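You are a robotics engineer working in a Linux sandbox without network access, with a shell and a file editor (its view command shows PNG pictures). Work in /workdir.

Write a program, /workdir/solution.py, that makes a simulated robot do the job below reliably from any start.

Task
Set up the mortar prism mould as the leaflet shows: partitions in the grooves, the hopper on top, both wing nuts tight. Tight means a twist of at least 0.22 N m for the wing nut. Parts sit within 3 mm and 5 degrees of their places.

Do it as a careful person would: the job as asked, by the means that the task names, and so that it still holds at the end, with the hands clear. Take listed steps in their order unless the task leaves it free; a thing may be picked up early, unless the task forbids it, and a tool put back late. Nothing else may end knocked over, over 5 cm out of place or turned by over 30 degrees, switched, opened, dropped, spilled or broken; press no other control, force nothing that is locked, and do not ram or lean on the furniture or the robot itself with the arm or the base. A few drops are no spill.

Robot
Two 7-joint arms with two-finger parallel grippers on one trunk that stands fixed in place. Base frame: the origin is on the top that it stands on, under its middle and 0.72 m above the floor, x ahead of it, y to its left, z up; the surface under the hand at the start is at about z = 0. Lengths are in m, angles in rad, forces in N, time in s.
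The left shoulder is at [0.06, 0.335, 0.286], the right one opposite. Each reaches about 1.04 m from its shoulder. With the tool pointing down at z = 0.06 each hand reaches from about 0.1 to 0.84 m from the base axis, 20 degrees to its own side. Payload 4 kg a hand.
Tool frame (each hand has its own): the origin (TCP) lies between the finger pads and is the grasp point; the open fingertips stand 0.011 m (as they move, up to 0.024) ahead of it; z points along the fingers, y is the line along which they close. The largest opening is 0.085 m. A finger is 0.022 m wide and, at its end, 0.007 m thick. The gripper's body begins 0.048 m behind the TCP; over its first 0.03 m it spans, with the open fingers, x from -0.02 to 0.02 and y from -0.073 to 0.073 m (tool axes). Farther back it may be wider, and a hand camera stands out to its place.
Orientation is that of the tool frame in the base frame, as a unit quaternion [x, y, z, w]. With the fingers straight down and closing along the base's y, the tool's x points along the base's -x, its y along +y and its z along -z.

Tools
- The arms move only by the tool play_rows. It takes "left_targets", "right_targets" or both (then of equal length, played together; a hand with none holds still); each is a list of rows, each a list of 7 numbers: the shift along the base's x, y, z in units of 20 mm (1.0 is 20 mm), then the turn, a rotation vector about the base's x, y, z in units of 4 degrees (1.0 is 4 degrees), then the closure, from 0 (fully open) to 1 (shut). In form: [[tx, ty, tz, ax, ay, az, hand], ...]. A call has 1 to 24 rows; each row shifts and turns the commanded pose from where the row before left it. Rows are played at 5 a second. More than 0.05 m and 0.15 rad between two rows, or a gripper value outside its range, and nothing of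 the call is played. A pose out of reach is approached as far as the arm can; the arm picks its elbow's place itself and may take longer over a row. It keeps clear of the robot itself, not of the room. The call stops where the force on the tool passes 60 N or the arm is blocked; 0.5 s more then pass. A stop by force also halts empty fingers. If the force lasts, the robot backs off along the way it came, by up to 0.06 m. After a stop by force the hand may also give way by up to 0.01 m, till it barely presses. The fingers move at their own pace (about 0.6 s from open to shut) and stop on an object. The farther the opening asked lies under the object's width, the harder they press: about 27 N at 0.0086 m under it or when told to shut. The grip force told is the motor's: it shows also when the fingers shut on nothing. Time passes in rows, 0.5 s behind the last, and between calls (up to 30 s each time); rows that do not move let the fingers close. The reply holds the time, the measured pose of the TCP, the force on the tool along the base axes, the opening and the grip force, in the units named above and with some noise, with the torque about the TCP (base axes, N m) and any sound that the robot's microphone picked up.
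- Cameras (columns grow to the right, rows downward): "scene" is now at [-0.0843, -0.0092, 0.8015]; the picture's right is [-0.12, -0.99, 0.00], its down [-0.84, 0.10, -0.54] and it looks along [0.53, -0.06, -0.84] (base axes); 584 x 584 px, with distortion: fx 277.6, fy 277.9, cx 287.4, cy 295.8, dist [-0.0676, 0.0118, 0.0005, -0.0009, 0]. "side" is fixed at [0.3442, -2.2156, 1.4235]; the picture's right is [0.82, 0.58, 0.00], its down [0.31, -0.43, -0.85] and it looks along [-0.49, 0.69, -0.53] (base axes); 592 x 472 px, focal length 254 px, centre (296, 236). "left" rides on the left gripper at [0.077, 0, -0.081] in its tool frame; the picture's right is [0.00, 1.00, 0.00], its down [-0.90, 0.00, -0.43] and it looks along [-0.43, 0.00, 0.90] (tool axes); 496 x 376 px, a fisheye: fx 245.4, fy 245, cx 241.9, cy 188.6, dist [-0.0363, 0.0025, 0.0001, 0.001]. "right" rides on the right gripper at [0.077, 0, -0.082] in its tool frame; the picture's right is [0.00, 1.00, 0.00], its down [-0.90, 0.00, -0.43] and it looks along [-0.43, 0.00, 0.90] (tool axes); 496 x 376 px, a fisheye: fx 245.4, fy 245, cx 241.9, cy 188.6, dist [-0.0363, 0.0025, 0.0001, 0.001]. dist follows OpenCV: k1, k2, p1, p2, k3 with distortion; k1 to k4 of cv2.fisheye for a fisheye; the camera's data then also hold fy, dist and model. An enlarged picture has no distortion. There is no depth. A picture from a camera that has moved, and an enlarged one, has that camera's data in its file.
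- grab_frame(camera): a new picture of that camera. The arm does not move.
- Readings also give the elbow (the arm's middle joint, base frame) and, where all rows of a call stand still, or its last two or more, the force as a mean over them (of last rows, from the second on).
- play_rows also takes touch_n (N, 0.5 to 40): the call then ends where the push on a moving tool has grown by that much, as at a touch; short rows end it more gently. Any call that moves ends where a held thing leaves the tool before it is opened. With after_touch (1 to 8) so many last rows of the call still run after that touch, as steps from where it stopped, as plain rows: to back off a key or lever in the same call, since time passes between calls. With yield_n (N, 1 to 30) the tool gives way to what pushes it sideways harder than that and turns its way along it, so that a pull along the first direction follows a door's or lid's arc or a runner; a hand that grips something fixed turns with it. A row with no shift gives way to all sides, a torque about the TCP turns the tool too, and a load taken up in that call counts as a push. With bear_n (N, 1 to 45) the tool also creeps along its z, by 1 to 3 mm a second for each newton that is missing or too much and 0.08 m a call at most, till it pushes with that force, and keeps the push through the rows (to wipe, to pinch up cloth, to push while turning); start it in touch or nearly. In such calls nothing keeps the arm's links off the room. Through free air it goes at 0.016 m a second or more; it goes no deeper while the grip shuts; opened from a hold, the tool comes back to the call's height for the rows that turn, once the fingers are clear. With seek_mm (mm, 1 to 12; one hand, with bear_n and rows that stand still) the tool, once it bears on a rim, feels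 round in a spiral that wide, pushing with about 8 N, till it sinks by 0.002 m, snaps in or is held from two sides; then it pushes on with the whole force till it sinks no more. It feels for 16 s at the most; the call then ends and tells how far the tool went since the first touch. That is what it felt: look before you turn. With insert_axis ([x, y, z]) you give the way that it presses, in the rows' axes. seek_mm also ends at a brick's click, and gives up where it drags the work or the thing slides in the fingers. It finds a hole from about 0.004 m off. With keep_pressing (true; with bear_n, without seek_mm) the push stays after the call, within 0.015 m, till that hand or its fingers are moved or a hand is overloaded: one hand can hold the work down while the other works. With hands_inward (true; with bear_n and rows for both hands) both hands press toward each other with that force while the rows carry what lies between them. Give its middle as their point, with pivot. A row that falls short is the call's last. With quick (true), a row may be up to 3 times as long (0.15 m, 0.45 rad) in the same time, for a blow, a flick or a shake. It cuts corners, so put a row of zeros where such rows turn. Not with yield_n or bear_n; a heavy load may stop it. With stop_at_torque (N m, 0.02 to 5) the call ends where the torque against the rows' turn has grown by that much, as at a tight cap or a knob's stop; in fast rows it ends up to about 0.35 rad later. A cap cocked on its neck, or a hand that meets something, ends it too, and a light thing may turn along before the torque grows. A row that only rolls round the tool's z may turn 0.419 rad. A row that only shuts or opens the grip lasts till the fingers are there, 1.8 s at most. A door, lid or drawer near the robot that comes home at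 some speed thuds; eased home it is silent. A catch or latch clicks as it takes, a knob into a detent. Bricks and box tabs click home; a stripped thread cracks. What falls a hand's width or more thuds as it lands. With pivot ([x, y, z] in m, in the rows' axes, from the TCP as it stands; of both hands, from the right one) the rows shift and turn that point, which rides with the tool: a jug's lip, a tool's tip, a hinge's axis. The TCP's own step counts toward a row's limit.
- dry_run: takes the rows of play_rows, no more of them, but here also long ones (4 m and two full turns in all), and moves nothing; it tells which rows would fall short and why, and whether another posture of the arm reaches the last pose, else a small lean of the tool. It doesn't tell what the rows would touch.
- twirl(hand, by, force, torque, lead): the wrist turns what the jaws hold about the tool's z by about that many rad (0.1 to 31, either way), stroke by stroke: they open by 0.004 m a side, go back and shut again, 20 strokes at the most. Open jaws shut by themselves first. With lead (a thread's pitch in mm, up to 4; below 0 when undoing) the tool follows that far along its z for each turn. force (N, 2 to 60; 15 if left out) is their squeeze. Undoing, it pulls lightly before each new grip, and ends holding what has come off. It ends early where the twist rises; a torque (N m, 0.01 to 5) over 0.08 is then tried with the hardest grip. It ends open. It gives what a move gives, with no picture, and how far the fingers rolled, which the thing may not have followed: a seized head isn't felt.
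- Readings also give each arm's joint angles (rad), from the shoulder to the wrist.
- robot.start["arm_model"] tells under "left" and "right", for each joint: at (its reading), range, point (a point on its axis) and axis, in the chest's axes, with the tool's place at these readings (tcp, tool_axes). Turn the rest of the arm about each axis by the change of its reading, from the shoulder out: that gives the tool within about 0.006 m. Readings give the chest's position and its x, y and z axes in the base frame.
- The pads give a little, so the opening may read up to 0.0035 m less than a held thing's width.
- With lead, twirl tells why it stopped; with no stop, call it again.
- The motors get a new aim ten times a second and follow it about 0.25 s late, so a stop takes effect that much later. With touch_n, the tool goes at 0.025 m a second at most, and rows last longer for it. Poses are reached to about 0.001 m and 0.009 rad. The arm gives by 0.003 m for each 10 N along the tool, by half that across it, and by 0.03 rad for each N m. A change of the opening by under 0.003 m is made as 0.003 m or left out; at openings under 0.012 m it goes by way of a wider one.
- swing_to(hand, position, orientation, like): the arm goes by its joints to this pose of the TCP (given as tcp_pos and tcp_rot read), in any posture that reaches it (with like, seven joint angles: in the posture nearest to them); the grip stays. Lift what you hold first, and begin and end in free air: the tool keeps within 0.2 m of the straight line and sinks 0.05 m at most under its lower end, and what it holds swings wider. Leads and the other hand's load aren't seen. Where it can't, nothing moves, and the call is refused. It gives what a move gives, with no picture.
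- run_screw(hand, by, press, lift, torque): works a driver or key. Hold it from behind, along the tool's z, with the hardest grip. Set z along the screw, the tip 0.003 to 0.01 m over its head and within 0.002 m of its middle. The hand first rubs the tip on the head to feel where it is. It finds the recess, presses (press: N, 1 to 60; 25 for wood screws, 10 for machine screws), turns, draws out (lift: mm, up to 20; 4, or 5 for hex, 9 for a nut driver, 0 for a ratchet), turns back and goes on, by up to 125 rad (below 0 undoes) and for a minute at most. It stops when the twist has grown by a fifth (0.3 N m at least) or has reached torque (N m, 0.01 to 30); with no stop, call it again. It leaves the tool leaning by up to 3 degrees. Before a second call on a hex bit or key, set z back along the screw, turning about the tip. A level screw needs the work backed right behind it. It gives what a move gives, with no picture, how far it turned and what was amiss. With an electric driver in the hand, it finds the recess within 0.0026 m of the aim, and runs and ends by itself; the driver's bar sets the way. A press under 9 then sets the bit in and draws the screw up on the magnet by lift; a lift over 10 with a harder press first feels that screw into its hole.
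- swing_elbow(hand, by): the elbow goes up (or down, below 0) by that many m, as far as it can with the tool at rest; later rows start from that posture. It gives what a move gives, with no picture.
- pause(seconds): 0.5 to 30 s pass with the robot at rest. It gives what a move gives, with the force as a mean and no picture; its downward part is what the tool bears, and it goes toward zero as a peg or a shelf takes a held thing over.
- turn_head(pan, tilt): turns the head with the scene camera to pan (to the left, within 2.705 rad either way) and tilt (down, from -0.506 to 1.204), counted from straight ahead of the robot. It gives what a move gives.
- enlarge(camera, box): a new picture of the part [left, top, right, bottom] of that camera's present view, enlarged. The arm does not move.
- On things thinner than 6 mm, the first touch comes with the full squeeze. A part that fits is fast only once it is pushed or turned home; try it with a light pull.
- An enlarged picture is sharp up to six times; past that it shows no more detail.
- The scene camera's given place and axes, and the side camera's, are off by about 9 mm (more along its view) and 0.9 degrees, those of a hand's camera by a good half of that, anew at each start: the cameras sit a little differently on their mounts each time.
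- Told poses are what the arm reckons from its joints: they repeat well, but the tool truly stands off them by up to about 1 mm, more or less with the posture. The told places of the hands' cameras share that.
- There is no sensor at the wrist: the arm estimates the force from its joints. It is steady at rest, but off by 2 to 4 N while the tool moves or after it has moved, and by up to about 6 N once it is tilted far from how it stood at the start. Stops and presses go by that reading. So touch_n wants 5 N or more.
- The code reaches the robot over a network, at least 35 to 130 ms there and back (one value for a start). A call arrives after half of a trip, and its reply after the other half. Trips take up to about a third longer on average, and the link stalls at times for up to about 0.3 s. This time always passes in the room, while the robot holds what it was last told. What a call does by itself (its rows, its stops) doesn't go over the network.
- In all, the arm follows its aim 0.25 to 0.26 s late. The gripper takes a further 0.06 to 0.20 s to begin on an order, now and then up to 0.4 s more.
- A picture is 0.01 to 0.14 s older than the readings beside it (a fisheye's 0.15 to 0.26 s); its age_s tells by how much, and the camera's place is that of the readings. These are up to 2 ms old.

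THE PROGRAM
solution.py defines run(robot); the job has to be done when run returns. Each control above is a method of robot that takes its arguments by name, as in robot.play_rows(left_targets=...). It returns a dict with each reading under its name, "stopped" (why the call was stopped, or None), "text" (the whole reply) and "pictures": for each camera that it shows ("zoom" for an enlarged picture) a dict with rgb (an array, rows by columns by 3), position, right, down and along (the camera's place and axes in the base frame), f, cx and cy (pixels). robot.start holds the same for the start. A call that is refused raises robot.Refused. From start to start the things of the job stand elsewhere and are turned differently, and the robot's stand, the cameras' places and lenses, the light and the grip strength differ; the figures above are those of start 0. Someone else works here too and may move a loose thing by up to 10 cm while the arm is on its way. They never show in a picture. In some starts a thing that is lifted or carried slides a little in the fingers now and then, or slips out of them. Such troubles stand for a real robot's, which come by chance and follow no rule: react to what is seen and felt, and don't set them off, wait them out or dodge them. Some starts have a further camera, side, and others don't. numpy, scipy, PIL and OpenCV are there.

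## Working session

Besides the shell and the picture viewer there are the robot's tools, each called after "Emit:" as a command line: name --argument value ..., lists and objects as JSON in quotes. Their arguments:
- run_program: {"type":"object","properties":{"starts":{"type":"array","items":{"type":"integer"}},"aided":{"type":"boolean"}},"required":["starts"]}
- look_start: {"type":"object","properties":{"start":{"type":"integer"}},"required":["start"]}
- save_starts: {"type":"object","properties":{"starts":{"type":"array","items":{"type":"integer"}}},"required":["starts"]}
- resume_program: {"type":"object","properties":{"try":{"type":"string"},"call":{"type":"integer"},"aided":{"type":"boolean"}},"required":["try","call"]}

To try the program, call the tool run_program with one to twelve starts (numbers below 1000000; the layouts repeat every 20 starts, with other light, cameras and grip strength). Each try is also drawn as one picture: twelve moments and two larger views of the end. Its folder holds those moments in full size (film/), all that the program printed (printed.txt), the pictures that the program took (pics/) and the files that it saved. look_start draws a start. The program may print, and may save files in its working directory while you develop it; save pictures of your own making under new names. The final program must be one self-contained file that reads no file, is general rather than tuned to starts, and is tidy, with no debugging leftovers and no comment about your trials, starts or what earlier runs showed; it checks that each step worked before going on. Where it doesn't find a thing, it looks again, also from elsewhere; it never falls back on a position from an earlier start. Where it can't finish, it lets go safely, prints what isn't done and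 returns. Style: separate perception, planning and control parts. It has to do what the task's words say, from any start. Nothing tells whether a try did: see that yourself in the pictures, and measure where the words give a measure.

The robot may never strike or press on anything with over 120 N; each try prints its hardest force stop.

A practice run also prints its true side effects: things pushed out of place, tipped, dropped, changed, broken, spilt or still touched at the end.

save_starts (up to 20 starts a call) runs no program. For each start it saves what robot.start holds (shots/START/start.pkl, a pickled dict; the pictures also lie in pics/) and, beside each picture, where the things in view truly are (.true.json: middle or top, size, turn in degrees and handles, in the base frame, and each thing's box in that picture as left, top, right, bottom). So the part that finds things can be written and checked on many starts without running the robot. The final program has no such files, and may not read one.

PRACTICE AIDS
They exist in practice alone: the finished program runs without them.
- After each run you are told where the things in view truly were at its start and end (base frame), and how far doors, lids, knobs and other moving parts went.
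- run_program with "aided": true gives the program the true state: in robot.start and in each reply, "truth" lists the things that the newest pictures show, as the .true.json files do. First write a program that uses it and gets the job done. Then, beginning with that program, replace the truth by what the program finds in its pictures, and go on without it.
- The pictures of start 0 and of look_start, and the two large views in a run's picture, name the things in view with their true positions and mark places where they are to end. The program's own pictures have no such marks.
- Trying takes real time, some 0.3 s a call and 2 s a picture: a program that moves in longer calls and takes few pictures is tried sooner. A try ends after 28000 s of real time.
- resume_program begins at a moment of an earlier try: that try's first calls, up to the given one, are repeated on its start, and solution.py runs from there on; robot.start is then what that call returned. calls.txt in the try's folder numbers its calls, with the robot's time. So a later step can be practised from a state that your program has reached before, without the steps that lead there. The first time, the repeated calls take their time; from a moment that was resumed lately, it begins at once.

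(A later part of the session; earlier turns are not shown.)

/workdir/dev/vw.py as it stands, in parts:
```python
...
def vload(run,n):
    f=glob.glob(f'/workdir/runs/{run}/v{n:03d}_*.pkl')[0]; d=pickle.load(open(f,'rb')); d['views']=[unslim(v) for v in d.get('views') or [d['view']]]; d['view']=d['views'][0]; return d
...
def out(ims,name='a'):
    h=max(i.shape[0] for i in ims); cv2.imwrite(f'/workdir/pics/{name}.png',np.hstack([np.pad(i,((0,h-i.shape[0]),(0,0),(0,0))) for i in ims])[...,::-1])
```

```bash
cd /workdir/dev; cat src/h_parts.py; cat t16.py; cat L.sh
```

```text
def colour_share(views, colour, points):
    """For a two-dimensional array of points, the share of the views that show a colour there."""
    votes = np.zeros((*points.shape[:2], 2))
    for view in views:
        layers = np.dstack([getattr(view.colours, colour) & view.clear, view.clear]).astype(np.float32)
        steepness = (view.eye[2] - points[..., 2]) / np.linalg.norm(points - view.eye, axis=2)
        votes += steepness[..., None] ** 4 * sample(layers, view.project(points))
    return (votes[..., 0] / (votes[..., 1] + 0.02)).astype(np.float32)


class ColourSlice:
    """A slice through the room at some height over the ground, with each cell's share of a colour.

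    The views agree only where a surface of that colour truly lies at that height.
    """

    STEP = 0.002

    def __init__(self, views, colour, height, base, solids):
        xs, ys = np.arange(-0.05, 0.8, self.STEP), np.arange(-0.8, 0.8, self.STEP)
        self.cells = np.stack(np.broadcast_arrays(xs[:, None], ys[None], height), axis=2)
        self.cells[..., 2] += ground_at(base, self.cells)
        self.share, self.base, self.solids = colour_share(views, colour, self.cells), base, solids

    def vacant(self, point):
        return within_reach(point) and self.solids.gaps(point[None] - 0.006 * Z).min() > 3 * MM

    def bars(self, length, width, least=0.35):
        """Level frames of the bars of about that size, with x along them, the clearest first."""
        size = int(np.hypot(*self.share.shape))
        middle = np.array(self.share.shape[::-1]) / 2
        along, across = round(length / self.STEP) | 1, round(width / self.STEP) | 1
        flank, end = across // 2 + 4, along // 2 + 6
        peaks = []
        for angle in np.arange(0, 180, 3.0):
            M = cv2.getRotationMatrix2D(tuple(middle), angle, 1.0)
            M[:, 2] += size / 2 - middle
            turned = cv2.warpAffine(self.share, M, (size, size))
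            strip, cap = cv2.blur(turned, (3, along)), cv2.blur(turned, (across, 5))
            score = (cv2.blur(turned, (across, along))
                     - 0.5 * (np.roll(strip, flank, axis=1) + np.roll(strip, -flank, axis=1))
                     - 0.1 * (np.roll(cap, end, axis=0) + np.roll(cap, -end, axis=0)))
            back = cv2.invertAffineTransform(M)
            for row, column in np.argwhere((score > least) & (score >= cv2.dilate(score, disc(3)))):
                y, x = back @ (column, row, 1) * self.STEP + self.cells[0, 0, [1, 0]]
                peaks.append((score[row, column], x, y, np.arctan2(back[0, 1], back[1, 1])))
        frames, taken = [], Solids()
        spine = np.linspace(-0.45, 0.45, 31)[:, None] * length * X
        for _, x, y, yaw in sorted(peaks, reverse=True):
            frame = flat_pose(x, y, self.cells[0, 0, 2] + ground_at(self.base, (x, y, 0)), yaw)
            if self.vacant(frame[:3, 3]) and taken.gaps(apply(frame, spine)).min(initial=1) > 4 * MM:
                frames.append(frame)
                taken += box(-length / 2, length / 2, -width / 2, width / 2, -1, 1).at(frame)
        return frames


def nearest_views(views, place, count=4):
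    """The views that show a place from nearest."""
    showing = [view for view in views if view.sees(place[None])[0]]
    return sorted(showing, key=lambda view: np.linalg.norm(view.eye - place))[:count]


def steel_at_top(views, plate):
    """The share of steel along the long and the short sides of a plate's top face: just inside, and just outside."""
    hx, hy, hz = np.abs(plate.rest.shape.points).max(axis=0)
    xs, ys = np.linspace(4 * MM - hx, hx - 4 * MM, 40), np.linspace(2.5 * MM - hy, hy - 2.5 * MM, 40)
    sides = [lattice(xs[::2], [-hy - out, hy + out], [hz]) for out in (-2 * MM, 2.5 * MM)]
    ends = [lattice([-hx - out, hx + out], ys[::2], [hz]) for out in (-3 * MM, 4 * MM)]
    return colour_share(views, "steel", apply(plate.frame, sides + ends)).mean(axis=1)


def still_there(views, plate):
    """Whether steel shows where the top face of a level plate was seen before."""
    return plate.rest.name != "askew" and steel_at_top(nearest_views(views, plate.place), plate)[0] > 0.45


def plate_guesses(frame, lying, ground):
    """Every way in which a plate could make a bar at that frame."""
    return [Thing(kind, rest, flat_pose(*frame[:2, 3], ground + rest.height, yaw_of(frame) + yaw), 0, ground)
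            for kind in (PARTITION, END_PLATE) for rest in kind.rests if rest.name == lying
            for yaw in np.arange(0, rest.period - 1, np.pi)]


def find_level_plates(views, base, fixed):
    groups, plates = [], []
    for lying, height, width in (("upright", PLATE_HEIGHT + 2.5 * MM, 0.009), ("flat", 0.012, 0.037)):
        bars = ColourSlice(views, "steel", height, base, fixed).bars(0.166, width)
        groups += [plate_guesses(frame, lying, ground_at(base, frame[:3, 3])) for frame in bars]
    for rivals in groups:
        others = fixed + union(other[0].solids for other in groups if other is not rivals)
        near = nearest_views(views, rivals[0].place)
        fits = [rival.fitted(near, 0.006, others) for rival in rivals]
        for fit in fits:
            fit.score = (fit.score + steel_at_top(near, fit) @ (0.5, -0.5, 0.5, -0.5)) / 2
        plates.append(max(fits, key=lambda fit: fit.score))
    return plates


def best_fit(views, rivals, reach, others):
    """Fit the likelier of the silhouette matches to the edges, and keep the best by both measures."""
    rivals = sorted(rivals, key=lambda rival: -rival.score)
    rivals = [rival for rival in rivals[:5] if rival.score > rivals[0].score - 0.12]
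    fits = [rival.fitted(views, reach, others) for rival in rivals]
    for fit, rival in zip(fits, rivals):
        fit.score = (2 * fit.score + rival.score) / 3
    return max(fits, key=lambda fit: fit.score, default=None)


def find_coloured(views, kind, base, others, ground=None):
    """The hoppers, sleeves or nuts that at least two views agree on; on the bench or base plate, or at a given height."""
    sightings = [poses for view in views for poses in find_by_colour(view, kind, ground, base) if poses[0].score > 0.5]
    sightings = [poses for poses in sightings if others.gaps(poses[0].place[None] + 0.01 * Z).min() > 3 * MM]
    sightings.sort(key=lambda poses: -poses[0].score)
    size, found = np.abs(kind.shape.points[:, :2]).max(), []
    while sightings and len(found) < kind.count + 3:
        first = sightings[0][0]
        agreeing = [poses for poses in sightings if distance(poses[0].frame, first.frame) < 0.4 * size + 0.007]
        sightings = [poses for poses in sightings if distance(poses[0].frame, first.frame) > size + 0.007]
        if len(agreeing) > 1:
            rivals = [thing for poses in agreeing[:2] for thing in poses[:3]]
            found.append(best_fit(nearest_views(views, first.place), rivals, 0.003 + 0.03 * size, others))
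    return found


def apart(things):
    """The things without those that are poorer sightings of another."""
    return [thing for thing in things
            if not any(other.score > thing.score and distance(other.frame, thing.frame) < 0.018 for other in things)]


def find_parts(views, base, fixed, wanted, mishaps, unmoved):
    """The loose parts. Of look-alikes, those near the base plate are taken to be its own."""

    def likeliest(found):
        def merit(thing):
            return thing.score - max(distance(thing.frame, base.frame) - 0.5, 0)

        found = sorted((thing for thing in found if merit(thing) > 0.48), key=merit, reverse=True)
        return [thing for kind in PARTS for thing in [t for t in found if t.kind is kind][:wanted[kind] + 1]]

    plates = wanted[END_PLATE] + wanted[PARTITION]
    found = find_plates(views, base, fixed, plates, mishaps, unmoved) if plates else []
    things = likeliest(plate if wanted[plate.kind] else askew(PARTITION, plate.pose, plate.score) for plate in found)
    for kind in (HOPPER, SLEEVE, NUT):
        others = fixed + union(thing.solids for thing in things)
        found = find_coloured(views, kind, base, others) if wanted[kind] else []
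        if kind is HOPPER and wanted[kind] and mishaps and all(thing.score < SURE for thing in found):
            found += filter(None, [find_fallen_hopper(views, others)])
        if kind in SMALL_PARTS and mishaps and sum(thing.score > SURE for thing in found) < wanted[kind]:
            found = apart(found + [thing for ground in LEDGES for thing in find_coloured(views, kind, base, others, ground)
                                   if on_ledge(views, thing, base, others)])
        things += likeliest(found)[:wanted[kind]]
    return things


def recognise_plate(views, thing, others):
    """A plate as close views show it. It may be of the other kind, lean, or have been pushed along."""
    def best_of(rivals):
        fits = [rival.fitted(views, 0.01, others).fitted(views, 0.003, others) for rival in rivals]
        return max(fits, key=lambda fit: fit.score + 0.03 * (fit.kind is thing.kind) - 0.08 * (fit.rest.name == "askew"))

    def level(plate):
        return plate_guesses(plate.frame, "upright" if abs(plate.pose[2, 2]) > 0.7 else "flat", plate.ground)

    def in_any_way(plate):
        turns = (PARTITION, np.eye(4)), (END_PLATE, np.eye(4)), (END_PLATE, HALF_TURN)
        found = best_of([plate] + level(plate))
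        if found.score < CERTAIN or found.rest.name == "askew":
            found = best_of([found] + [askew(kind, found.pose @ S @ turn(X, lean * DEG)) for kind, S in turns for lean in (0, -15, 15)])
        return best_of([found] + level(found)) if found.rest.name == "askew" else found

    found = in_any_way(thing)
    if found.score < CERTAIN:
        pushed = best_of(Thing(thing.kind, thing.rest, thing.frame @ shift(along * MM), 0, thing.ground) for along in range(-60, 61, 12))
        found = max(found, in_any_way(pushed), key=lambda fit: fit.score - distance(fit.frame, thing.frame))
    return found


def recognise(views, thing, others):
    """A thing as close views show it, or None if it is not about where it was."""
    kind, frame = thing.kind, thing.frame
    if kind in THICKNESS:
        found = recognise_plate(views, thing, others)
    elif kind is HOPPER:
        found = thing.fitted(views, 0.01, others).fitted(views, 0.003, others)
    else:
        near = [poses for poses in find_by_colour(views[-1], kind, thing.ground) if distance(poses[0].frame, frame) < 0.03]
        rivals = min(near, key=lambda poses: distance(poses[0].frame, frame), default=[])
        fits = filter(None, [best_fit(views, rivals, 0.002, others), thing.fitted(views, 0.004, others)])
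        found = max((fit.fitted(views, 0.001, others) for fit in fits), key=lambda fit: fit.score)
    return found if found.score > 0.5 else None


def fit_held(views, kind, guess, tool, others, jolted=False):
    """The fit of a part in the jaws, where it may have slid down or swung between the pads.

    A partition is seen edge on, which tells little of its swing; unless jolted, it is taken to be as it was grasped.
    """
    across = tool[:3, 1]
    level = unit(np.cross(across, Z))
    pads = pose(guess[:3, 3], np.c_[level, across, np.cross(level, across)])
    in_pads = inverse(pads) @ guess
    shape = Group([(kind.shape, in_pads)])
    swings = jolted or kind is not PARTITION
    sideways = 3 * MM if jolted or kind in (END_PLATE, HOPPER) else MM
    sigma = [sideways, MM, 4 * MM, 0.012, 0.1 if swings else 0.002, 0.05 if kind is NUT else 0.012]
    starts = [lifted(pads, -sunk * MM) for sunk in (0, 4, 8, 12)]
    if kind is NUT and tilt_of(guess) < 0.2:
        starts += [start @ turn(Z, yaw * DEG) for start in starts for yaw in (-22, 22)]
        sigma[5] = 0.3
    fits = [fit_shape(views, shape, start, sigma, 0.002, others, prior=pads) for start in starts]
    if jolted or swings and max(fit.support for fit in fits) < 0.75:
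        starts = [lifted(pads, -sunk * MM) @ turn(Y, angle * DEG) for angle in (-5, 5, -10, 10, -15, 15) for sunk in (-4, 0, 5)]
        fits += [fit_shape(views, shape, start, sigma, 0.003, others, prior=pads) for start in starts]
    best = max(fits, key=lambda fit: fit.support * min(fit.count / (0.7 * fits[0].count + 1), 1) - 4 * distance(fit.pose, pads))
    best = fit_shape(views, shape, best.pose, sigma, 0.0015, others, prior=pads)
    best.pose = best.pose @ in_pads
    return best


def fit_offered(view, kind, guess, others):
    """The fit of a plate that the other hand holds out by its edges; it may have slid or rolled there."""
    sigma = [5 * MM, 4 * MM, 3 * MM, 0.15, 0.03, 0.06]
    starts = [lifted(guess, -sunk * MM) @ turn(X, roll * DEG) for sunk in (0, 5) for roll in (0, -15, 15, -30, 30)]
    fits = [fit_shape([view], kind.shape, start, sigma, 0.004, others, prior=guess) for start in starts]
    return max(fits, key=lambda fit: fit.support - 0.2 * angle_between(fit.pose, guess))


def fit_mould(views, scene, guess, kind):
    """The frame of the base plate, by what shows of that which guides a kind of part: the grooves, or the pins and studs."""
    sigma = [MM, MM, 0.5 * MM, 0.002, 0.002, 0.005]
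    shape = scene.mould() if kind is PARTITION else BASE.shape
    screens = union(thing.solids for thing in scene.assembled()[1:] if kind is not PARTITION)
    fit = fit_shape(views, shape, guess, sigma, 0.002, screens.at(guess @ inverse(scene.base.frame)))
    return fit.pose if fit.support > 0.4 else guess


def misfit(kind, part, seat):
    """How far a part is from its seat: in place, and in turn. A nut may be anywhere along its thread."""
    if kind is NUT:
        seat = lifted(seat, np.clip(part[2, 3] - seat[2, 3], -NUT_TRAVEL, 0))
    if kind in SMALL_PARTS:
        return distance(part, seat), min(tilt_of(part), np.pi - tilt_of(part))
    return distance(part, seat), min(angle_between(part @ S, seat) for S in symmetries(kind, flips=True))


def find_seated(views, scene, frame, slot, guesses):
    """The part that sits right in a slot, or None; and its pose for these views' arm, whose `frame` of the base plate is given."""
    kind = slot.kind
    frame = fit_mould([view.hiding(kind.shape.solids.at(guesses[0])) for view in views], scene, frame, kind)
    back, others = scene.base.frame @ inverse(frame), scene.mould().solids.at(frame)
    sigma = [1.5 * MM, 1.5 * MM, MM, 0.01, 0.01, 0.2 if kind is NUT else 0.01]
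    fit = max((fit_shape(views, kind.shape, guess, sigma, 0.003, others) for guess in guesses), key=lambda fit: fit.support)
    thing = standing(kind, back @ fit.pose)
    off, turned = misfit(kind, thing.pose, scene.seat(slot))
    say('  seated?', kind.name, round(fit.support, 2), fit.count)
    return thing if fit.support > 0.65 and off < 3.5 * MM and turned < 3 * DEG else None, fit.pose
from vw import *
def sload(run,n=None):
    fs=sorted(glob.glob(f'/workdir/runs/{run}/survey*.pkl')); f=fs[0] if n is None else [f for f in fs if int(f[-7:-4])<=n][-1]
    d=pickle.load(open(f,'rb')); d['views']=[unslim(v) for v in d['views']]; d['base']=Thing(BASE,BASE.rests[0],d['base']); d['fixed']=Solids(**d['fixed']); d['wanted']=dict(zip(PARTS,d['wanted'])); return d
def masks(v):
    c=v.colours; im=np.zeros_like(v.rgb)
    for m,col in ((c.bench,(120,90,50)),(c.steel,(90,90,220)),(c.pale,(220,220,255)),(c.red,(255,0,0)),(c.green,(0,200,0)),(c.gold,(255,220,0)),(c.black,(40,0,60))): im[m]=col
    im[~v.clear]//=3; return im
def sheet(vs,k=.6,name='a'):
    rows=[np.hstack([cv2.resize(f(v),None,fx=k,fy=k,interpolation=cv2.INTER_AREA) for v in vs]) for f in (lambda v:v.rgb,masks)]
    return np.vstack(rows)
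from t2 import FakeLink
from t7 import desc
def cell_at(run,n=None):
    sc,d=state(run,n); s=int(run.split('start')[1]); import os
    st=start(s if os.path.exists(f'/workdir/shots/{s}') else s%20); L=FakeLink(st); arms=[Arm(L,h) for h in('left','right')]; arms[0].other,arms[1].other=arms[1],arms[0]
    for a,(e,b,pb) in zip(arms,d['arms']): a.mount.error,a.base_frame,a.parked_body=e,b,Spheres(**pb)
    return sc,arms
def th(t): return t and '%s %s (%.3f %.3f %.3f) %.0f'%(t.kind.name,t.rest.name,*t.place,yaw_of(t.frame)/DEG)
L () 
{ 
    awk -v a=$2 -v b=$3 '$1+0>=a && $1+0<=b' ../runs/$1/log.txt | grep -v 'swing\|ease\|twist' | cut -c1-${4:-150}
}
```

```bash
cd /workdir/dev; ls ../runs/065_start316 | grep -i seated; source L.sh; grep -n 'nosed\|felt \|pushed\|seated?\|stuck\|TRUTH\|truth' ../runs/065_start316/log.txt | cut -c1-200 | tail -50
```

```text
v020_seated0.pkl
v020_seated1.pkl
v025_seated0.pkl
v043_seated1.pkl
v056_seated1.pkl
v063_seated2.pkl
v071_seated3.pkl
v079_seated4.pkl
v087_seated5.pkl
v104_seated6.pkl
v108_seated6.pkl
v112_seated7.pkl
v116_seated8.pkl
v120_seated9.pkl
v128_seated10.pkl
9:  67 p20 114s   seated? end plate 0.11 393
12:  67 p20 114s   seated? end plate 0.11 378
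24:  98 p25 166s   seated? end plate 0.99 323
39: 176 p43 285s   seated? end plate 0.11 720
49: 198 p46 326s      truth [([0.476, -0.312, 0.013], 161.0, 0)] [ 0.475 -0.312  0.   ]
60: 218 p48 366s    felt for it -5.1 [-0.6 -0.2  3. ] 0.0224
74: 253 p51 423s      truth [([0.336, -0.091, 0.032], -88.0, 0)] [ 0.3336 -0.0922  0.032 ]
85: 284 p56 458s   seated? end plate 0.99 299
94: 311 p61 495s    nosed [-2.9 -0.5 -1.6 -0.3 -3.1  0.2] [-0.9  0.  -4.4] [-0.19, -0.11, -0.06]
95: 312 p61 500s    felt [-0.1  0.  -8.3  0.   0.1  0.1] [-0.6  0.4 -5. ] [-0.03, 0.22, 0.04]
96: 313 p62 500s      truth [([0.259, -0.092, 0.062], -90.0, 1)] [ 0.2596 -0.0916  0.064 ]
98: 315 p62 504s    pushed [-0.3  0.3  2.1  0.2  0.1  0.1] [ 0.9  0.9 -5.6]
101: 320 p63 508s   seated? partition 0.99 175
109: 347 p69 545s    nosed [-1.4 -0.6 -0.9  0.  -3.5 -0. ] [-0.6 -2.7 -4.7] [0.21, 0.07, -0.15]
110: 348 p69 550s    felt [-0.3  0.6 -9.   0.   0.   0.2] [-0.1 -0.9 -3.7] [-0.14, 0.11, 0.01]
111: 349 p70 550s      truth [([0.309, -0.091, 0.062], -90.0, 0)] [ 0.3103 -0.0914  0.0638]
113: 351 p70 554s    pushed [-0.4  0.6  0.4  0.1  0.1  0.2] [-1.5  2.6  5.9]
116: 356 p71 558s   seated? partition 1.0 142
124: 383 p77 592s    nosed [-2.7 -0.5 -1.4 -0.2 -3.5  0.1] [-0.5 -0.9 -5.3] [-0.1, 0.06, -0.04]
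125: 384 p77 597s    felt [-1.1  0.3 -8.8 -0.1  0.5  0.2] [-1.8  0.3 -6. ] [0.1, 0.17, 0.09]
126: 385 p78 597s      truth [([0.359, -0.091, 0.063], -90.0, 1)] [ 0.3602 -0.0909  0.0635]
128: 387 p78 601s    pushed [ 0.4 -0.1  0.7  0.  -0.1 -0.1] [-3.5  3.6  4.5]
131: 392 p79 605s   seated? partition 0.99 213
139: 417 p85 643s    nosed [-0.1 -1.3 -1.1  0.  -3.4 -0.2] [-0.3 -3.  -4.3] [-0.26, 0.07, -0.11]
140: 418 p85 648s    felt [-0.4  0.3 -7.7 -0.2  0.1 -0.1] [-1.7 -3.4 -2.8] [-0.12, 0.18, -0.01]
141: 419 p86 648s      truth [([0.41, -0.092, 0.065], 89.0, 1)] [ 0.4106 -0.0915  0.0645]
143: 424 p86 655s    pushed [ 1.3  1.   3.8 -0.1 -0.1 -0.5] [ 1.3 -0.6 -3.9]
146: 429 p87 659s   seated? partition 0.9 157
158: 504 p104 760s   seated? hopper 0.41 893
172: 530 p108 799s   seated? hopper 0.97 412
183: 557 p112 832s   seated? sleeve 1.0 74
195: 586 p116 866s   seated? sleeve 0.95 70
207: 616 p120 910s   seated? wing nut 0.93 137
216: 649 p124 967s      truth [([0.495, 0.213, 0.013], 126.0, 0)] [0.496 0.213 0.   ]
228: 679 p128 1004s   seated? wing nut 0.96 144
```

```bash
cd /workdir/dev; grep -h 'pushed' ../runs/06[3-5]*/log.txt | cut -c1-140 | awk '{print}' | head -150 | awk 'NR%3==0' ; cat src/d_parts.py | head -110
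```

```text
 691 p142 1394s    pushed [ 0.2  0.1 -0.5  0.2  0.2 -0.2] [-2.1  0.5  5.4]
 230 p50 328s    pushed [-0.3  0.5 -0.3  0.2  0.1  0. ] [0.3 0.6 3.9]
 169 p37 288s    pushed [ 0.1 -0.4  0.6 -0.   0.1 -0.4] [-0.5  2.3  4.9]
 280 p61 442s    pushed [-0.4  1.4  1.1  0.5 -0.1  0.6] [ 1.  -1.   6.1]
 321 p64 528s    pushed [ 0.3  0.3 -0.9  0.1 -0.1  0.1] [-3.1  1.7  9.9]
 267 p63 415s    pushed [-0.5 -0.3  1.2 -0.2  0.2  0. ] [-3.6  1.8  8.7]
 159 p37 205s    pushed [ 0.   0.4 -0.4  0.2 -0.   0.4] [-0.8  2.4  3.4]
 267 p61 341s    pushed [ 0.8  0.4 -1.2 -0.1 -0.5  0.3] [-1.9  1.4  3.6]
 355 p68 512s    pushed [ 0.4 -0.  -2.1  0.1 -0.2  0.1] [-2.   0.9  0.6]
 508 p88 1363s    pushed [-0.2  0.5  1.2  0.2 -0.1  0.1] [-1.1 -0.3 -0.3]
 173 p37 258s    pushed [ 0.2  0.4  0.6  0.2 -0.1 -0.1] [-0.8  3.7  6.9]
 286 p61 420s    pushed [-0.6  0.   0.1  0.3 -0.2 -0. ] [-4.6  2.   5.7]
 245 p53 402s    pushed [-0.1  0.3 -0.3 -0.1  0.3  0.1] [-2.9  3.2  2.1]
 216 p43 379s    pushed [-0.1  0.1  0.3 -0.3  0.1  0. ] [-1.1 -0.2  7.6]
 404 p83 589s    pushed [ 0.2  0.6 -0.6 -0.3  0.3  0.1] [-0.2  1.   6.3]
 514 p107 746s    pushed [ 0.2 -0.8  0.5 -0.2  0.1  0.5] [-5.4 -0.8  6.6]
 335 p70 545s    pushed [ 0.7  0.4  0.4 -0.1 -0.1 -0.1] [-1.9 -0.5  4.1]
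 287 p63 472s    pushed [0.  0.  0.4 0.3 0.2 0. ] [0.1 2.1 8. ]
 615 p136 1049s    pushed [ 0.7  0.7 -2.5  0.2  0.2 -0. ] [0.  0.6 2. ]
 774 p174 1257s    pushed [-0.1 -0.  -1.7 -0.1  0.1  0.1] [-1.4  0.4  2.2]
 500 p101 810s    pushed [ 0.2  0.6 -0.8 -0.3  0.1 -0.1] [-1.   3.1  9.4]
 203 p44 340s    pushed [ 0.7  0.4 -0.1 -0.  -0.  -0. ] [-1.2  1.7  3.3]
 252 p56 410s    pushed [ 0.3  0.5 -0.7 -0.1  0.3  0. ] [-0.1  1.8  5.6]
 516 p107 798s    pushed [ 0.2  0.1  0.8  0.1 -0.3  0.1] [-1.8 -1.4  5.6]
 387 p78 601s    pushed [ 0.4 -0.1  0.7  0.  -0.1 -0.1] [-3.5  3.6  4.5]
 342 p71 562s    pushed [ 0.8  0.4 15.9 -0.3  0.3 -0.1] [ 0.1  3.8 -8.6]
 512 p111 813s    pushed [-0.   0.3  0.3 -0.1  0.2  0.2] [-5.2 -1.   7.3]
 513 p109 828s    pushed [-0.7  0.1  0.3 -0.1  0.4 -0.3] [-1.4  3.9  6.7]
 387 p79 626s    pushed [-0.1  0.2  0.2  0.1 -0.1  0.3] [-1.9  0.5  9.2]
 504 p104 820s    pushed [-0.1  0.1  0.7  0.2  0.   0.2] [-2.4  2.2  6.4]


# ======================================================================
# The parts of the kit
# ======================================================================

BASE_HALF, BASE_TOP = (0.100, 0.145), 0.012
PIN_X, PIN_Y, PIN_TOP = 0.050, 0.087, 0.0263
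STUD_Y, STUD_TOP, COLLAR_TOP = 0.128, 0.095, 0.0512
PLATE_HEIGHT = 0.040
END_PLATE_SIZE, PARTITION_SIZE = np.array([(0.180, 0.014, PLATE_HEIGHT), (0.166, 0.010, PLATE_HEIGHT)])
LEAFLET_LEAN, RACK_HEIGHT = 22 * DEG, 0.015
GROOVES, GROOVE_WIDTH, GROOVE_DEPTH = (-0.075, -0.025, 0.025, 0.075), 0.0114, 0.0036
HOPPER_HEIGHT, EAR_THICKNESS = 0.028, 0.006
SLEEVE_HEIGHT, SLEEVE_RADIUS = 0.026, 0.011
HUB_HEIGHT, HUB_RADIUS, NUT_HEIGHT, NUT_SPAN = 0.013, 0.009, 0.025, 0.042
SLEEVE_TOP = BASE_TOP + PLATE_HEIGHT + EAR_THICKNESS + SLEEVE_HEIGHT
LEDGES = 0.005, BASE_TOP + PLATE_HEIGHT + EAR_THICKNESS, BASE_TOP + PLATE_HEIGHT + HOPPER_HEIGHT
NUT_TRAVEL, PITCH = 7 * MM, 1.25 * MM
WING_THICKNESS = 0.0044
WING = [(0.009, 0.003), (0.0138, 0.0043), (0.021, 0.015), (0.0205, 0.023), (0.0155, 0.025), (0.009, 0.0135)]


def base_shape():
    """The base plate. Origin: on the table under its middle; the studs lie along y."""
    hx, hy = BASE_HALF
    shape = Shape(box(-hx, hx, -hy, hy, 0, BASE_TOP - 0.5 * MM))
    shape.rectangle(-hx + 0.6 * MM, hx - 0.6 * MM, -hy + 0.6 * MM, hy - 0.6 * MM, BASE_TOP, 5 * MM, 0.4)
    for b in (-1, 1):
        y = b * STUD_Y
        shape.solids += cylinder(0, y, 0.008, 0, COLLAR_TOP) + cylinder(0, y, 0.004, 0, STUD_TOP - MM)
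        shape.circle(0, y, 0.0031, STUD_TOP, 12)
        shape.circle(0, y, 0.008, COLLAR_TOP, 24)
        shape.shaft(0, y, 0.004, COLLAR_TOP, STUD_TOP, 12)
        shape.shaft(0, y, 0.008, BASE_TOP, COLLAR_TOP, 6, 0.5)
        for a in (-1, 1):
            shape.solids += cylinder(a * PIN_X, b * PIN_Y, 0.003, 0, PIN_TOP - 2 * MM)
            shape.circle(a * PIN_X, b * PIN_Y, 0.0017, PIN_TOP, 12)
            shape.circle(a * 0.085, b * 0.130, 0.00335, 0.0145, 16)
            shape.hole(a * 0.085, b * 0.130, 0.0016, 0.0145, 8)
    return shape


def end_plate_shape():
    """An end plate. Origin: its middle; x runs along it, z up, and the grooves face +y."""
    hx, hy, hz = END_PLATE_SIZE / 2
    corners = [(-hx, hy), (-hx, -hy), (hx, -hy), (hx, hy)]
    solids = box(-hx, hx, -hy, hy - GROOVE_DEPTH, -hz, hz)
    for x in GROOVES[::-1]:
        a, b = x + GROOVE_WIDTH / 2, x - GROOVE_WIDTH / 2
        solids += box(corners[-1][0], a, 0, hy, -hz, hz)
        corners += [(a, hy), (a, hy - GROOVE_DEPTH), (b, hy - GROOVE_DEPTH), (b, hy)]
    shape = Shape(solids + box(corners[-1][0], -hx, 0, hy, -hz, hz))
    for z in (-hz, hz):
        shape.outline([(x, y, z) for x, y in corners], 2.5 * MM)
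        for x in (-PIN_X, PIN_X):
            shape.hole(x, 0, 0.0034, z, 20)
    for x, y in corners:
        shape.line((x, y, -hz), (x, y, hz), 5 * MM, 0.6)
    return shape


def partition_shape():
    """A partition, with bevelled edges. Origin: its middle; x runs along it, z up."""
    half, bevel = PARTITION_SIZE / 2, MM
    shape = Shape(Solids([np.eye(4)], [half - bevel / 2], [False]))
    for i, a, b in itertools.product(range(3), (-1, 1), (-1, 1)):
        along, u, v = np.roll(np.eye(3), -i, axis=0) * [[1], [a], [b]]
        middle, end = (u + v) * (half - bevel / 2), along * (half - bevel)
        shape.line(middle - end, middle + end, min(end.sum() / 8, 3 * MM), 1.0, unit(u + v), (u - v) * bevel / 2)
    return shape


def hopper_shape():
    """The hopper. Origin: the middle of its underside; the ears lie along x."""
    top, ear = HOPPER_HEIGHT, EAR_THICKNESS
    shape = Shape(union(box(a * 0.080, a * 0.086, -0.076, 0.076, 0, top)
                        + box(-0.086, 0.086, a * 0.070, a * 0.076, 0, top)
                        + box(-0.086, 0.086, a * 0.022, a * 0.028, 0, top)
                        + box(a * 0.086, a * 0.142, -0.014, 0.014, 0, ear) for a in (-1, 1)))
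    shape.rectangle(-0.086, 0.086, -0.076, 0.076, top - 0.3 * MM, 5 * MM)
    for y0, y1 in ((-0.070, -0.028), (-0.022, 0.022), (0.028, 0.070)):
        shape.rectangle(0.080, -0.080, y0, y1, top - 0.3 * MM, 5 * MM)
    for a in (-1, 1):
        for b in (-1, 1):
            shape.line((a * 0.086, b * 0.0138, ear), (a * 0.142, b * 0.0138, ear))
        shape.line((a * 0.1418, -0.014, ear), (a * 0.1418, 0.014, ear))
        shape.hole(a * STUD_Y, 0, 0.005, ear, 20)
    return shape


def sleeve_shape():
    """A sleeve. Origin: its middle; z is its axis."""
    half = SLEEVE_HEIGHT / 2
    shape = Shape(cylinder(0, 0, SLEEVE_RADIUS, -half, half))
    for z in (-half, half):
        shape.circle(0, 0, SLEEVE_RADIUS - 0.1 * MM, z, 40)
        shape.hole(0, 0, 0.0056, z, 20, 0.5)
    shape.shaft(0, 0, SLEEVE_RADIUS, -half, half, 10)
    return shape


def nut_shape():
    """A wing nut. Origin: the middle of its underside; z is its axis, the wings lie along x."""
    wing = (box(-0.0035, 0.0035, -0.0022, 0.0022, -0.0095, 0.0095).at(shift(0.0145, 0, 0.014) @ turn(Y, 0.54))
            + box(0.016, 0.0205, -0.0022, 0.0022, 0.015, 0.023))
    shape = Shape(cylinder(0, 0, HUB_RADIUS, 0, HUB_HEIGHT) + wing + wing.at(turn(Z, np.pi)))
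    for z in (0, HUB_HEIGHT):
        shape.circle(0, 0, HUB_RADIUS - 0.25 * MM, z, 32)
        shape.hole(0, 0, 0.0047, z, 20, 0.7)
```

```bash
cd /workdir/dev; export OMP_NUM_THREADS=1; cat vw.py | head -60; grep -h 'pushed' ../runs/0[56]*/log.txt /dev/null -H | awk -F'[][]' '{split($2,a," "); if (a[3]>1.8) print}' | sed 's#../runs/##; s#/log.txt##' | cut -c1-140; sed -n 139,147p ../runs/065_start316/log.txt | cut -c1-200
```

```text
from dv import *
import sys
def vload(run,n):
    f=glob.glob(f'/workdir/runs/{run}/v{n:03d}_*.pkl')[0]; d=pickle.load(open(f,'rb')); d['views']=[unslim(v) for v in d.get('views') or [d['view']]]; d['view']=d['views'][0]; return d
def fat_thing(a,b,*c): k=(BASE,*PARTS)[a]; return Thing(k,k.rests[b],*c) if b>=0 else askew(k,*c[:2])
def kind_of(name): return [k for k in PARTS if k.name==name][0]
def state(run,n=None):
    fs=sorted(glob.glob(f'/workdir/runs/{run}/state*.pkl')); f=[f for f in fs if n is None or int(f[-8:-4])<=n][-1]
    d=pickle.load(open(f,'rb')); sc=Scene()
    sc.room=Solids(**d['room']); sc.base=fat_thing(*d['base']); sc.things=[fat_thing(*t) for t in d['things']]; sc.spots,sc.elbow_room=d['spots']
    for s,(seat,t) in zip(sc.slots,d['slots']): s.seat,s.thing=seat,t and fat_thing(*t)
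    return sc,d
def out(ims,name='a'):
    h=max(i.shape[0] for i in ims); cv2.imwrite(f'/workdir/pics/{name}.png',np.hstack([np.pad(i,((0,h-i.shape[0]),(0,0),(0,0))) for i in ims])[...,::-1])
062_start140: 270 p43 886s    pushed [-0.4 -0.4  2.7  0.1  0.2 -0.2] [-1.8  1.4 -3.9]
062_start140: 346 p61 993s    pushed [ 2.   0.2 17.9 -0.4 -1.6 -0.6] [-0.3 -4.2 -1.4]
062_start140: 439 p85 1142s    pushed [ 0.6  0.6  2.3  0.1 -0.3  0.1] [ 0.6 -0.8 -4.1]
062_start140: 482 p95 1200s    pushed [ 0.8  0.2  2.4 -0.6  0.8 -0.4] [-0.8 -3.3  4.9]
062_start141: 291 p59 497s    pushed [ 0.5  0.2  2.1 -0.1 -0.3 -0.3] [ 0.3 -0.2 -2.8]
062_start141: 372 p75 624s    pushed [-0.9  0.5  4.3  0.2 -0.   0.1] [ 1.5  1.  -2.8]
062_start144: 304 p56 557s    pushed [ 0.1  0.4  2.  -0.1 -0.  -0.2] [-0.9  2.   5.7]
062_start149: 563 p116 904s    pushed [-0.3 -0.   2.9 -0.2 -0.   0.1] [2.5 1.  2.9]
062_start150: 283 p63 441s    pushed [ 1.   2.2  4.9  0.2  0.4 -1.7] [-2.  -5.  -5.7]
062_start151: 708 p139 1694s    pushed [ 0.5  0.3  2.4 -0.1  0.2  0.2] [-1.2 -4.1 10.6]
062_start158: 597 p129 956s    pushed [ 0.  -0.5  2.  -0.2  0.4 -0.2] [ 3.3  0.8 -3.4]
064_start285: 231 p55 368s    pushed [ 0.4 -0.1  3.6 -0.1 -0.1 -0. ] [-0.7 -0.7 -4.3]
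064_start285: 303 p71 468s    pushed [-0.1 -0.2  2.5  0.3  0.1 -0.3] [-1.2 -0.5 -3.2]
064_start291: 586 p104 1488s    pushed [-0.3 -0.3  3.6 -0.1  0.2 -0. ] [-1.6  1.4 -1.1]
065_start307: 332 p73 529s    pushed [ 0.1  0.3  2.   0.3 -0.3 -0. ] [-0.9  2.8  7. ]
065_start307: 368 p81 581s    pushed [ 0.3 -0.6  5.6 -0.1  0.2  0.2] [-0.6 -0.3 -2.5]
065_start313: 167 p36 288s    pushed [ 0.3 -0.2  2.9 -0.  -0.1  0.1] [ 0.3  2.3 -4.2]
065_start316: 315 p62 504s    pushed [-0.3  0.3  2.1  0.2  0.1  0.1] [ 0.9  0.9 -5.6]
065_start316: 424 p86 655s    pushed [ 1.3  1.   3.8 -0.1 -0.1 -0.5] [ 1.3 -0.6 -3.9]
065_start317: 342 p71 562s    pushed [ 0.8  0.4 15.9 -0.3  0.3 -0.1] [ 0.1  3.8 -8.6]
 417 p85 643s    nosed [-0.1 -1.3 -1.1  0.  -3.4 -0.2] [-0.3 -3.  -4.3] [-0.26, 0.07, -0.11]
 418 p85 648s    felt [-0.4  0.3 -7.7 -0.2  0.1 -0.1] [-1.7 -3.4 -2.8] [-0.12, 0.18, -0.01]
 419 p86 648s      truth [([0.41, -0.092, 0.065], 89.0, 1)] [ 0.4106 -0.0915  0.0645]
 423 p86 653s   lowered [ 1.2  0.8 11.5 -0.2 -0.3 -0.4] [-0.4 -0.8 -4.3]
 424 p86 655s    pushed [ 1.3  1.   3.8 -0.1 -0.1 -0.5] [ 1.3 -0.6 -3.9]
 429 p87 659s   mould [ 1.4 -0.4  0.8  0.2 -0.  -0.2] 
 429 p87 659s   misfit partition [ 0.7256 -0.1042 -0.7345] 0.8
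 429 p87 659s   seated? partition 0.9 157
 429 p87 659s ----
```

```bash
cd /workdir/dev; export OMP_NUM_THREADS=1; python3 - <<'E'
from t16 import *
a=vload('065_start316',87); b=vload('065_start316',79)
print(a.keys()); 
for k,v in (a.get('truth') or {}).items(): print(k, v if not isinstance(v,dict) else {x:v[x] for x in v if x in('name','centre','turn','tilt','yaw')})
out([a['view'].rgb,b['view'].rgb]); print(a['view'].rgb.shape)
E
cat hooks.py | head -120
```

```text
dict_keys(['views', 'frame', 'guesses', 'view'])
(496, 496, 3)


import pickle, time, traceback
STRICT=False; LIMIT=1900
np.set_printoptions(precision=4,suppress=True,linewidth=200)
def six(T): return np.r_[T[:3,3]*1000,Rotation.from_matrix(T[:3,:3]).as_rotvec()/DEG].round(1)
LOG=open('log.txt','w'); NOW={'t':0,'n':0,'p':0}
def say(*a): print('%4d p%d %.0fs'%(NOW['n'],NOW['p'],NOW['t']),*a,file=LOG,flush=True)
def truth(link,name,near=None):
    if 'truth' in link.robot.start:
        t=[x for x in link.call('grab_frame',camera='scene')['truth'] if name in x['name']]
        if near is not None: t=sorted(t,key=lambda x:np.linalg.norm(x['centre']-near[:3,3]))[:1]
        say('     truth',[(x['centre'],x['yaw'],x.get('tilt')) for x in t],'' if near is None else near[:3,3])
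_call=Link.call
def call(self,name,**k):
    NOW['n']+=1
    if NOW['t']>LIMIT: raise RuntimeError('time')
    r=_call(self,name,**k); NOW['t']=r.get('time_s',NOW['t']); NOW['p']+=name in('grab_frame','enlarge')
    NOW.setdefault('truth',{}).update({(NOW['p'],i):x for i,x in enumerate(r.get('truth') or [])} if name=='grab_frame' else {})
    extra=[l[:130] for l in r.get('text','').split('\n') if l and not l.startswith(('left','right','chest','head','time_s','picture')) and 'as much as was asked' not in l and not l.startswith(('hardest press','stops so far'))]
    if extra and name not in('grab_frame','enlarge'): say('  !',name,*extra)
    return r
Link.call=call
def slim(v): return dict(rgb=v.rgb,told=v.told,f=v.f,centre=v.centre,model=v.model,dist=v.dist,blinds=(v.blinds.poses,v.blinds.halves,v.blinds.rounds),arms=(v.arms.centres,v.arms.radii),error=v.mount.error,mount=id(v.mount),tint=v.mount.bench_colour)
def slim_thing(t): return ((BASE,*PARTS).index(t.kind),*((t.kind.rests.index(t.rest),t.frame) if t.rest in t.kind.rests else (-1,t.pose)),t.score,t.ground)
def fat_thing(a,b,*c): k=(BASE,*PARTS)[a]; return Thing(k,k.rests[b],*c) if b>=0 else askew(k,*c[:2])
def keep(name,views,**k): pickle.dump(dict(views=[slim(v) for v in views],**k),open('v%03d_%s.pkl'%(NOW['p'],name),'wb'))
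def wrap_fn(owner,name,after):
    f=owner[name] if isinstance(owner,dict) else getattr(owner,name)
    def g(*a,**k):
        r=f(*a,**k); after(r,*a); return r
    owner.__setitem__(name,g) if isinstance(owner,dict) else setattr(owner,name,g)
def th(t): return t and '%s %s (%.4f %.4f %.4f) %.0f s%.2f'%(t.kind.name,t.rest.name,*t.place,yaw_of(t.frame)/DEG,t.score)
def desc(p):
    if not p: return 'NONE'
    if not p.grip: return 'SHOVE %s %s lean%.0f c%.1f'%(p.arm.side,((p.place.tool-p.pick.tool)[:2,3]*1e3).round(),tilt_of(p.pick.tool@DOWN)/DEG,p.cost)
    g=p.grip; return ('PINCH%.0f '%(g.width*1e3))*isinstance(g,Pinch)+'%s %s pitch%.0f roll%.0f bite%.0f open%.0f c%.1f'%(p.arm.side,'-> '+th(p.result) if p.result else 'slot' if p.place else 'edges',np.arcsin(g.contact[0,2])/DEG,np.arcsin(p.pick.tool[2,1])/DEG,g.bite*1e3,p.pick.opening*1e3,p.cost)
wrap_fn(Arm,'swing',lambda r,a,T,q: say('  swing',a.side,a.pose[:3,3],a.joints.round(1)))
PRED={}; TRAILS=open('trails.pkl','wb')
def predicted(router,arm,route=None):
    if route is not None: PRED['q']=None if route.swings else router.trace(arm.joints[None],route.before)[0][0,-1]
    elif PRED['q'] is not None:
        e=arm.kinematics.forward(np.array([PRED['q'],arm.joints]))[1][:,3]
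        if np.linalg.norm(e[0]-e[1])>0.03: say('   elbow off',e[1]-e[0],PRED['q'].round(2),arm.joints.round(2))
_rows=Arm.rows_to
def rows_to(self,poses):
    pickle.dump((self.side,self.joints,self.pose,np.array(poses)),TRAILS); TRAILS.flush(); return _rows(self,poses)
Arm.rows_to=rows_to
wrap_fn(Cell,'calibrate',lambda r,c,a: say('cal',six(a.base_frame),round(c.scene.base.score,2),six(a.mount.error)))
def _parts(r,views,base,fixed,wanted,mishaps,unmoved):
    say('survey','; '.join(th(t) for t in r)); pickle.dump(dict(truth=NOW.get('truth'),views=[slim(v) for v in views],base=base.frame,fixed=fixed.__dict__,mishaps=mishaps,unmoved=[slim_thing(t) for t in unmoved],wanted=[wanted[k] for k in PARTS]),open('survey%03d.pkl'%NOW['p'],'wb'))
wrap_fn(globals(),'find_parts',_parts)
def _rec(r,view,thing,others): say(' see',th(r),'was',six(inverse(thing.frame)@r.frame) if r else th(thing)); keep('see',view,thing=slim_thing(thing),others=others.__dict__)
wrap_fn(globals(),'recognise',_rec)
def _held(r,view,kind,guess,tool,others,*a): say('  held',six(inverse(guess)@r.pose),round(r.support,2),r.count); keep('held',view,kind=kind.name,guess=guess,tool=tool,others=others.__dict__)
wrap_fn(globals(),'fit_held',_held)
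def _off(r,view,kind,guess,others): say('  offered',six(inverse(guess)@r.pose),round(r.support,2),r.count); keep('offer',[view],kind=kind.name,guess=guess,others=others.__dict__)
wrap_fn(globals(),'fit_offered',_off)
wrap_fn(globals(),'fit_mould',lambda r,view,scene,guess,o: say('  mould',six(inverse(guess)@r),'FAILED'*(r is guess)))
wrap_fn(Fitter,'line_up',lambda r,*a: say('PLAN',desc(r)))
wrap_fn(Fitter,'close_on',lambda r,f,a,*p: say('  grasp w=%.4f'%a.opening,a.reading('grasp_force')))
wrap_fn(Arm,'set_opening',lambda r,a,o: TRACE and say('  open',o,a.opening))
TRACE=False
wrap_fn(Fitter,'lower_into',lambda r,f,arm,slot,goal,o: say('  lowered',six(inverse(r)@arm.part),arm.force))
def self_link(arm): return arm.link
wrap_fn(globals(),'find_seated',lambda r,views,scene,frame,slot,g: keep('seated%d'%scene.slots.index(slot),views,frame=frame,guesses=g))
_misfit=misfit
def misfit(kind,part,seat):
    r=_misfit(kind,part,seat); say('  misfit',kind.name,(part[:3,3]-seat[:3,3])*1e3,'%.1f'%(r[1]/DEG)); return r
def checkpoint(f):
    sc=f.scene
    pickle.dump(dict(room=sc.room.__dict__,base=slim_thing(sc.base),things=[slim_thing(t) for t in sc.things],slots=[(s.seat,s.thing and slim_thing(s.thing)) for s in sc.slots],spots=(sc.spots,sc.elbow_room),arms=[(a.mount.error,a.base_frame,a.parked_body.__dict__) for a in f.arms],n=NOW['n']),open('state%04d.pkl'%NOW['n'],'wb'))
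def restore(f,path):
    d=pickle.load(open(path,'rb')); sc=f.scene
    sc.room=Solids(**d['room']); sc.base=fat_thing(*d['base']); sc.things=[fat_thing(*t) for t in d['things']]; sc.spots,sc.elbow_room=d['spots']; NOW['n']=d['n']
    for s,(seat,t) in zip(sc.slots,d['slots']): s.seat,s.thing=seat,t and fat_thing(*t)
    for a,(e,b,pb) in zip(f.arms,d['arms']): a.mount.error,a.base_frame,a.parked_body=e,b,Spheres(**pb)
_go=Cell.go
def go(self,arm,goals,then=()):
    try: _go(self,arm,goals,then)
    except Setback:
        pickle.dump(dict(side=arm.side,q=arm.joints,pose=arm.pose,goals=goals,then=then,solids=(BENCH+self.scene.obstacles()).__dict__,other=arm.other.body().__dict__,hand=arm.hand().__dict__),open('go%04d.pkl'%NOW['n'],'wb')); raise
Cell.go=go
_move=Job.move
def move(self,*a): checkpoint(self.fitter); say('----'); _move(self,*a)
Job.move=move
_run=run
def run(robot):
    try:
        for c in ('left','right','scene'):
            if c not in robot.start.setdefault('pictures',{}): robot.start['pictures'][c]=robot.grab_frame(camera=c)['pictures'][c]
        _run(robot); say('END')
    except Exception: say(traceback.format_exc())
```

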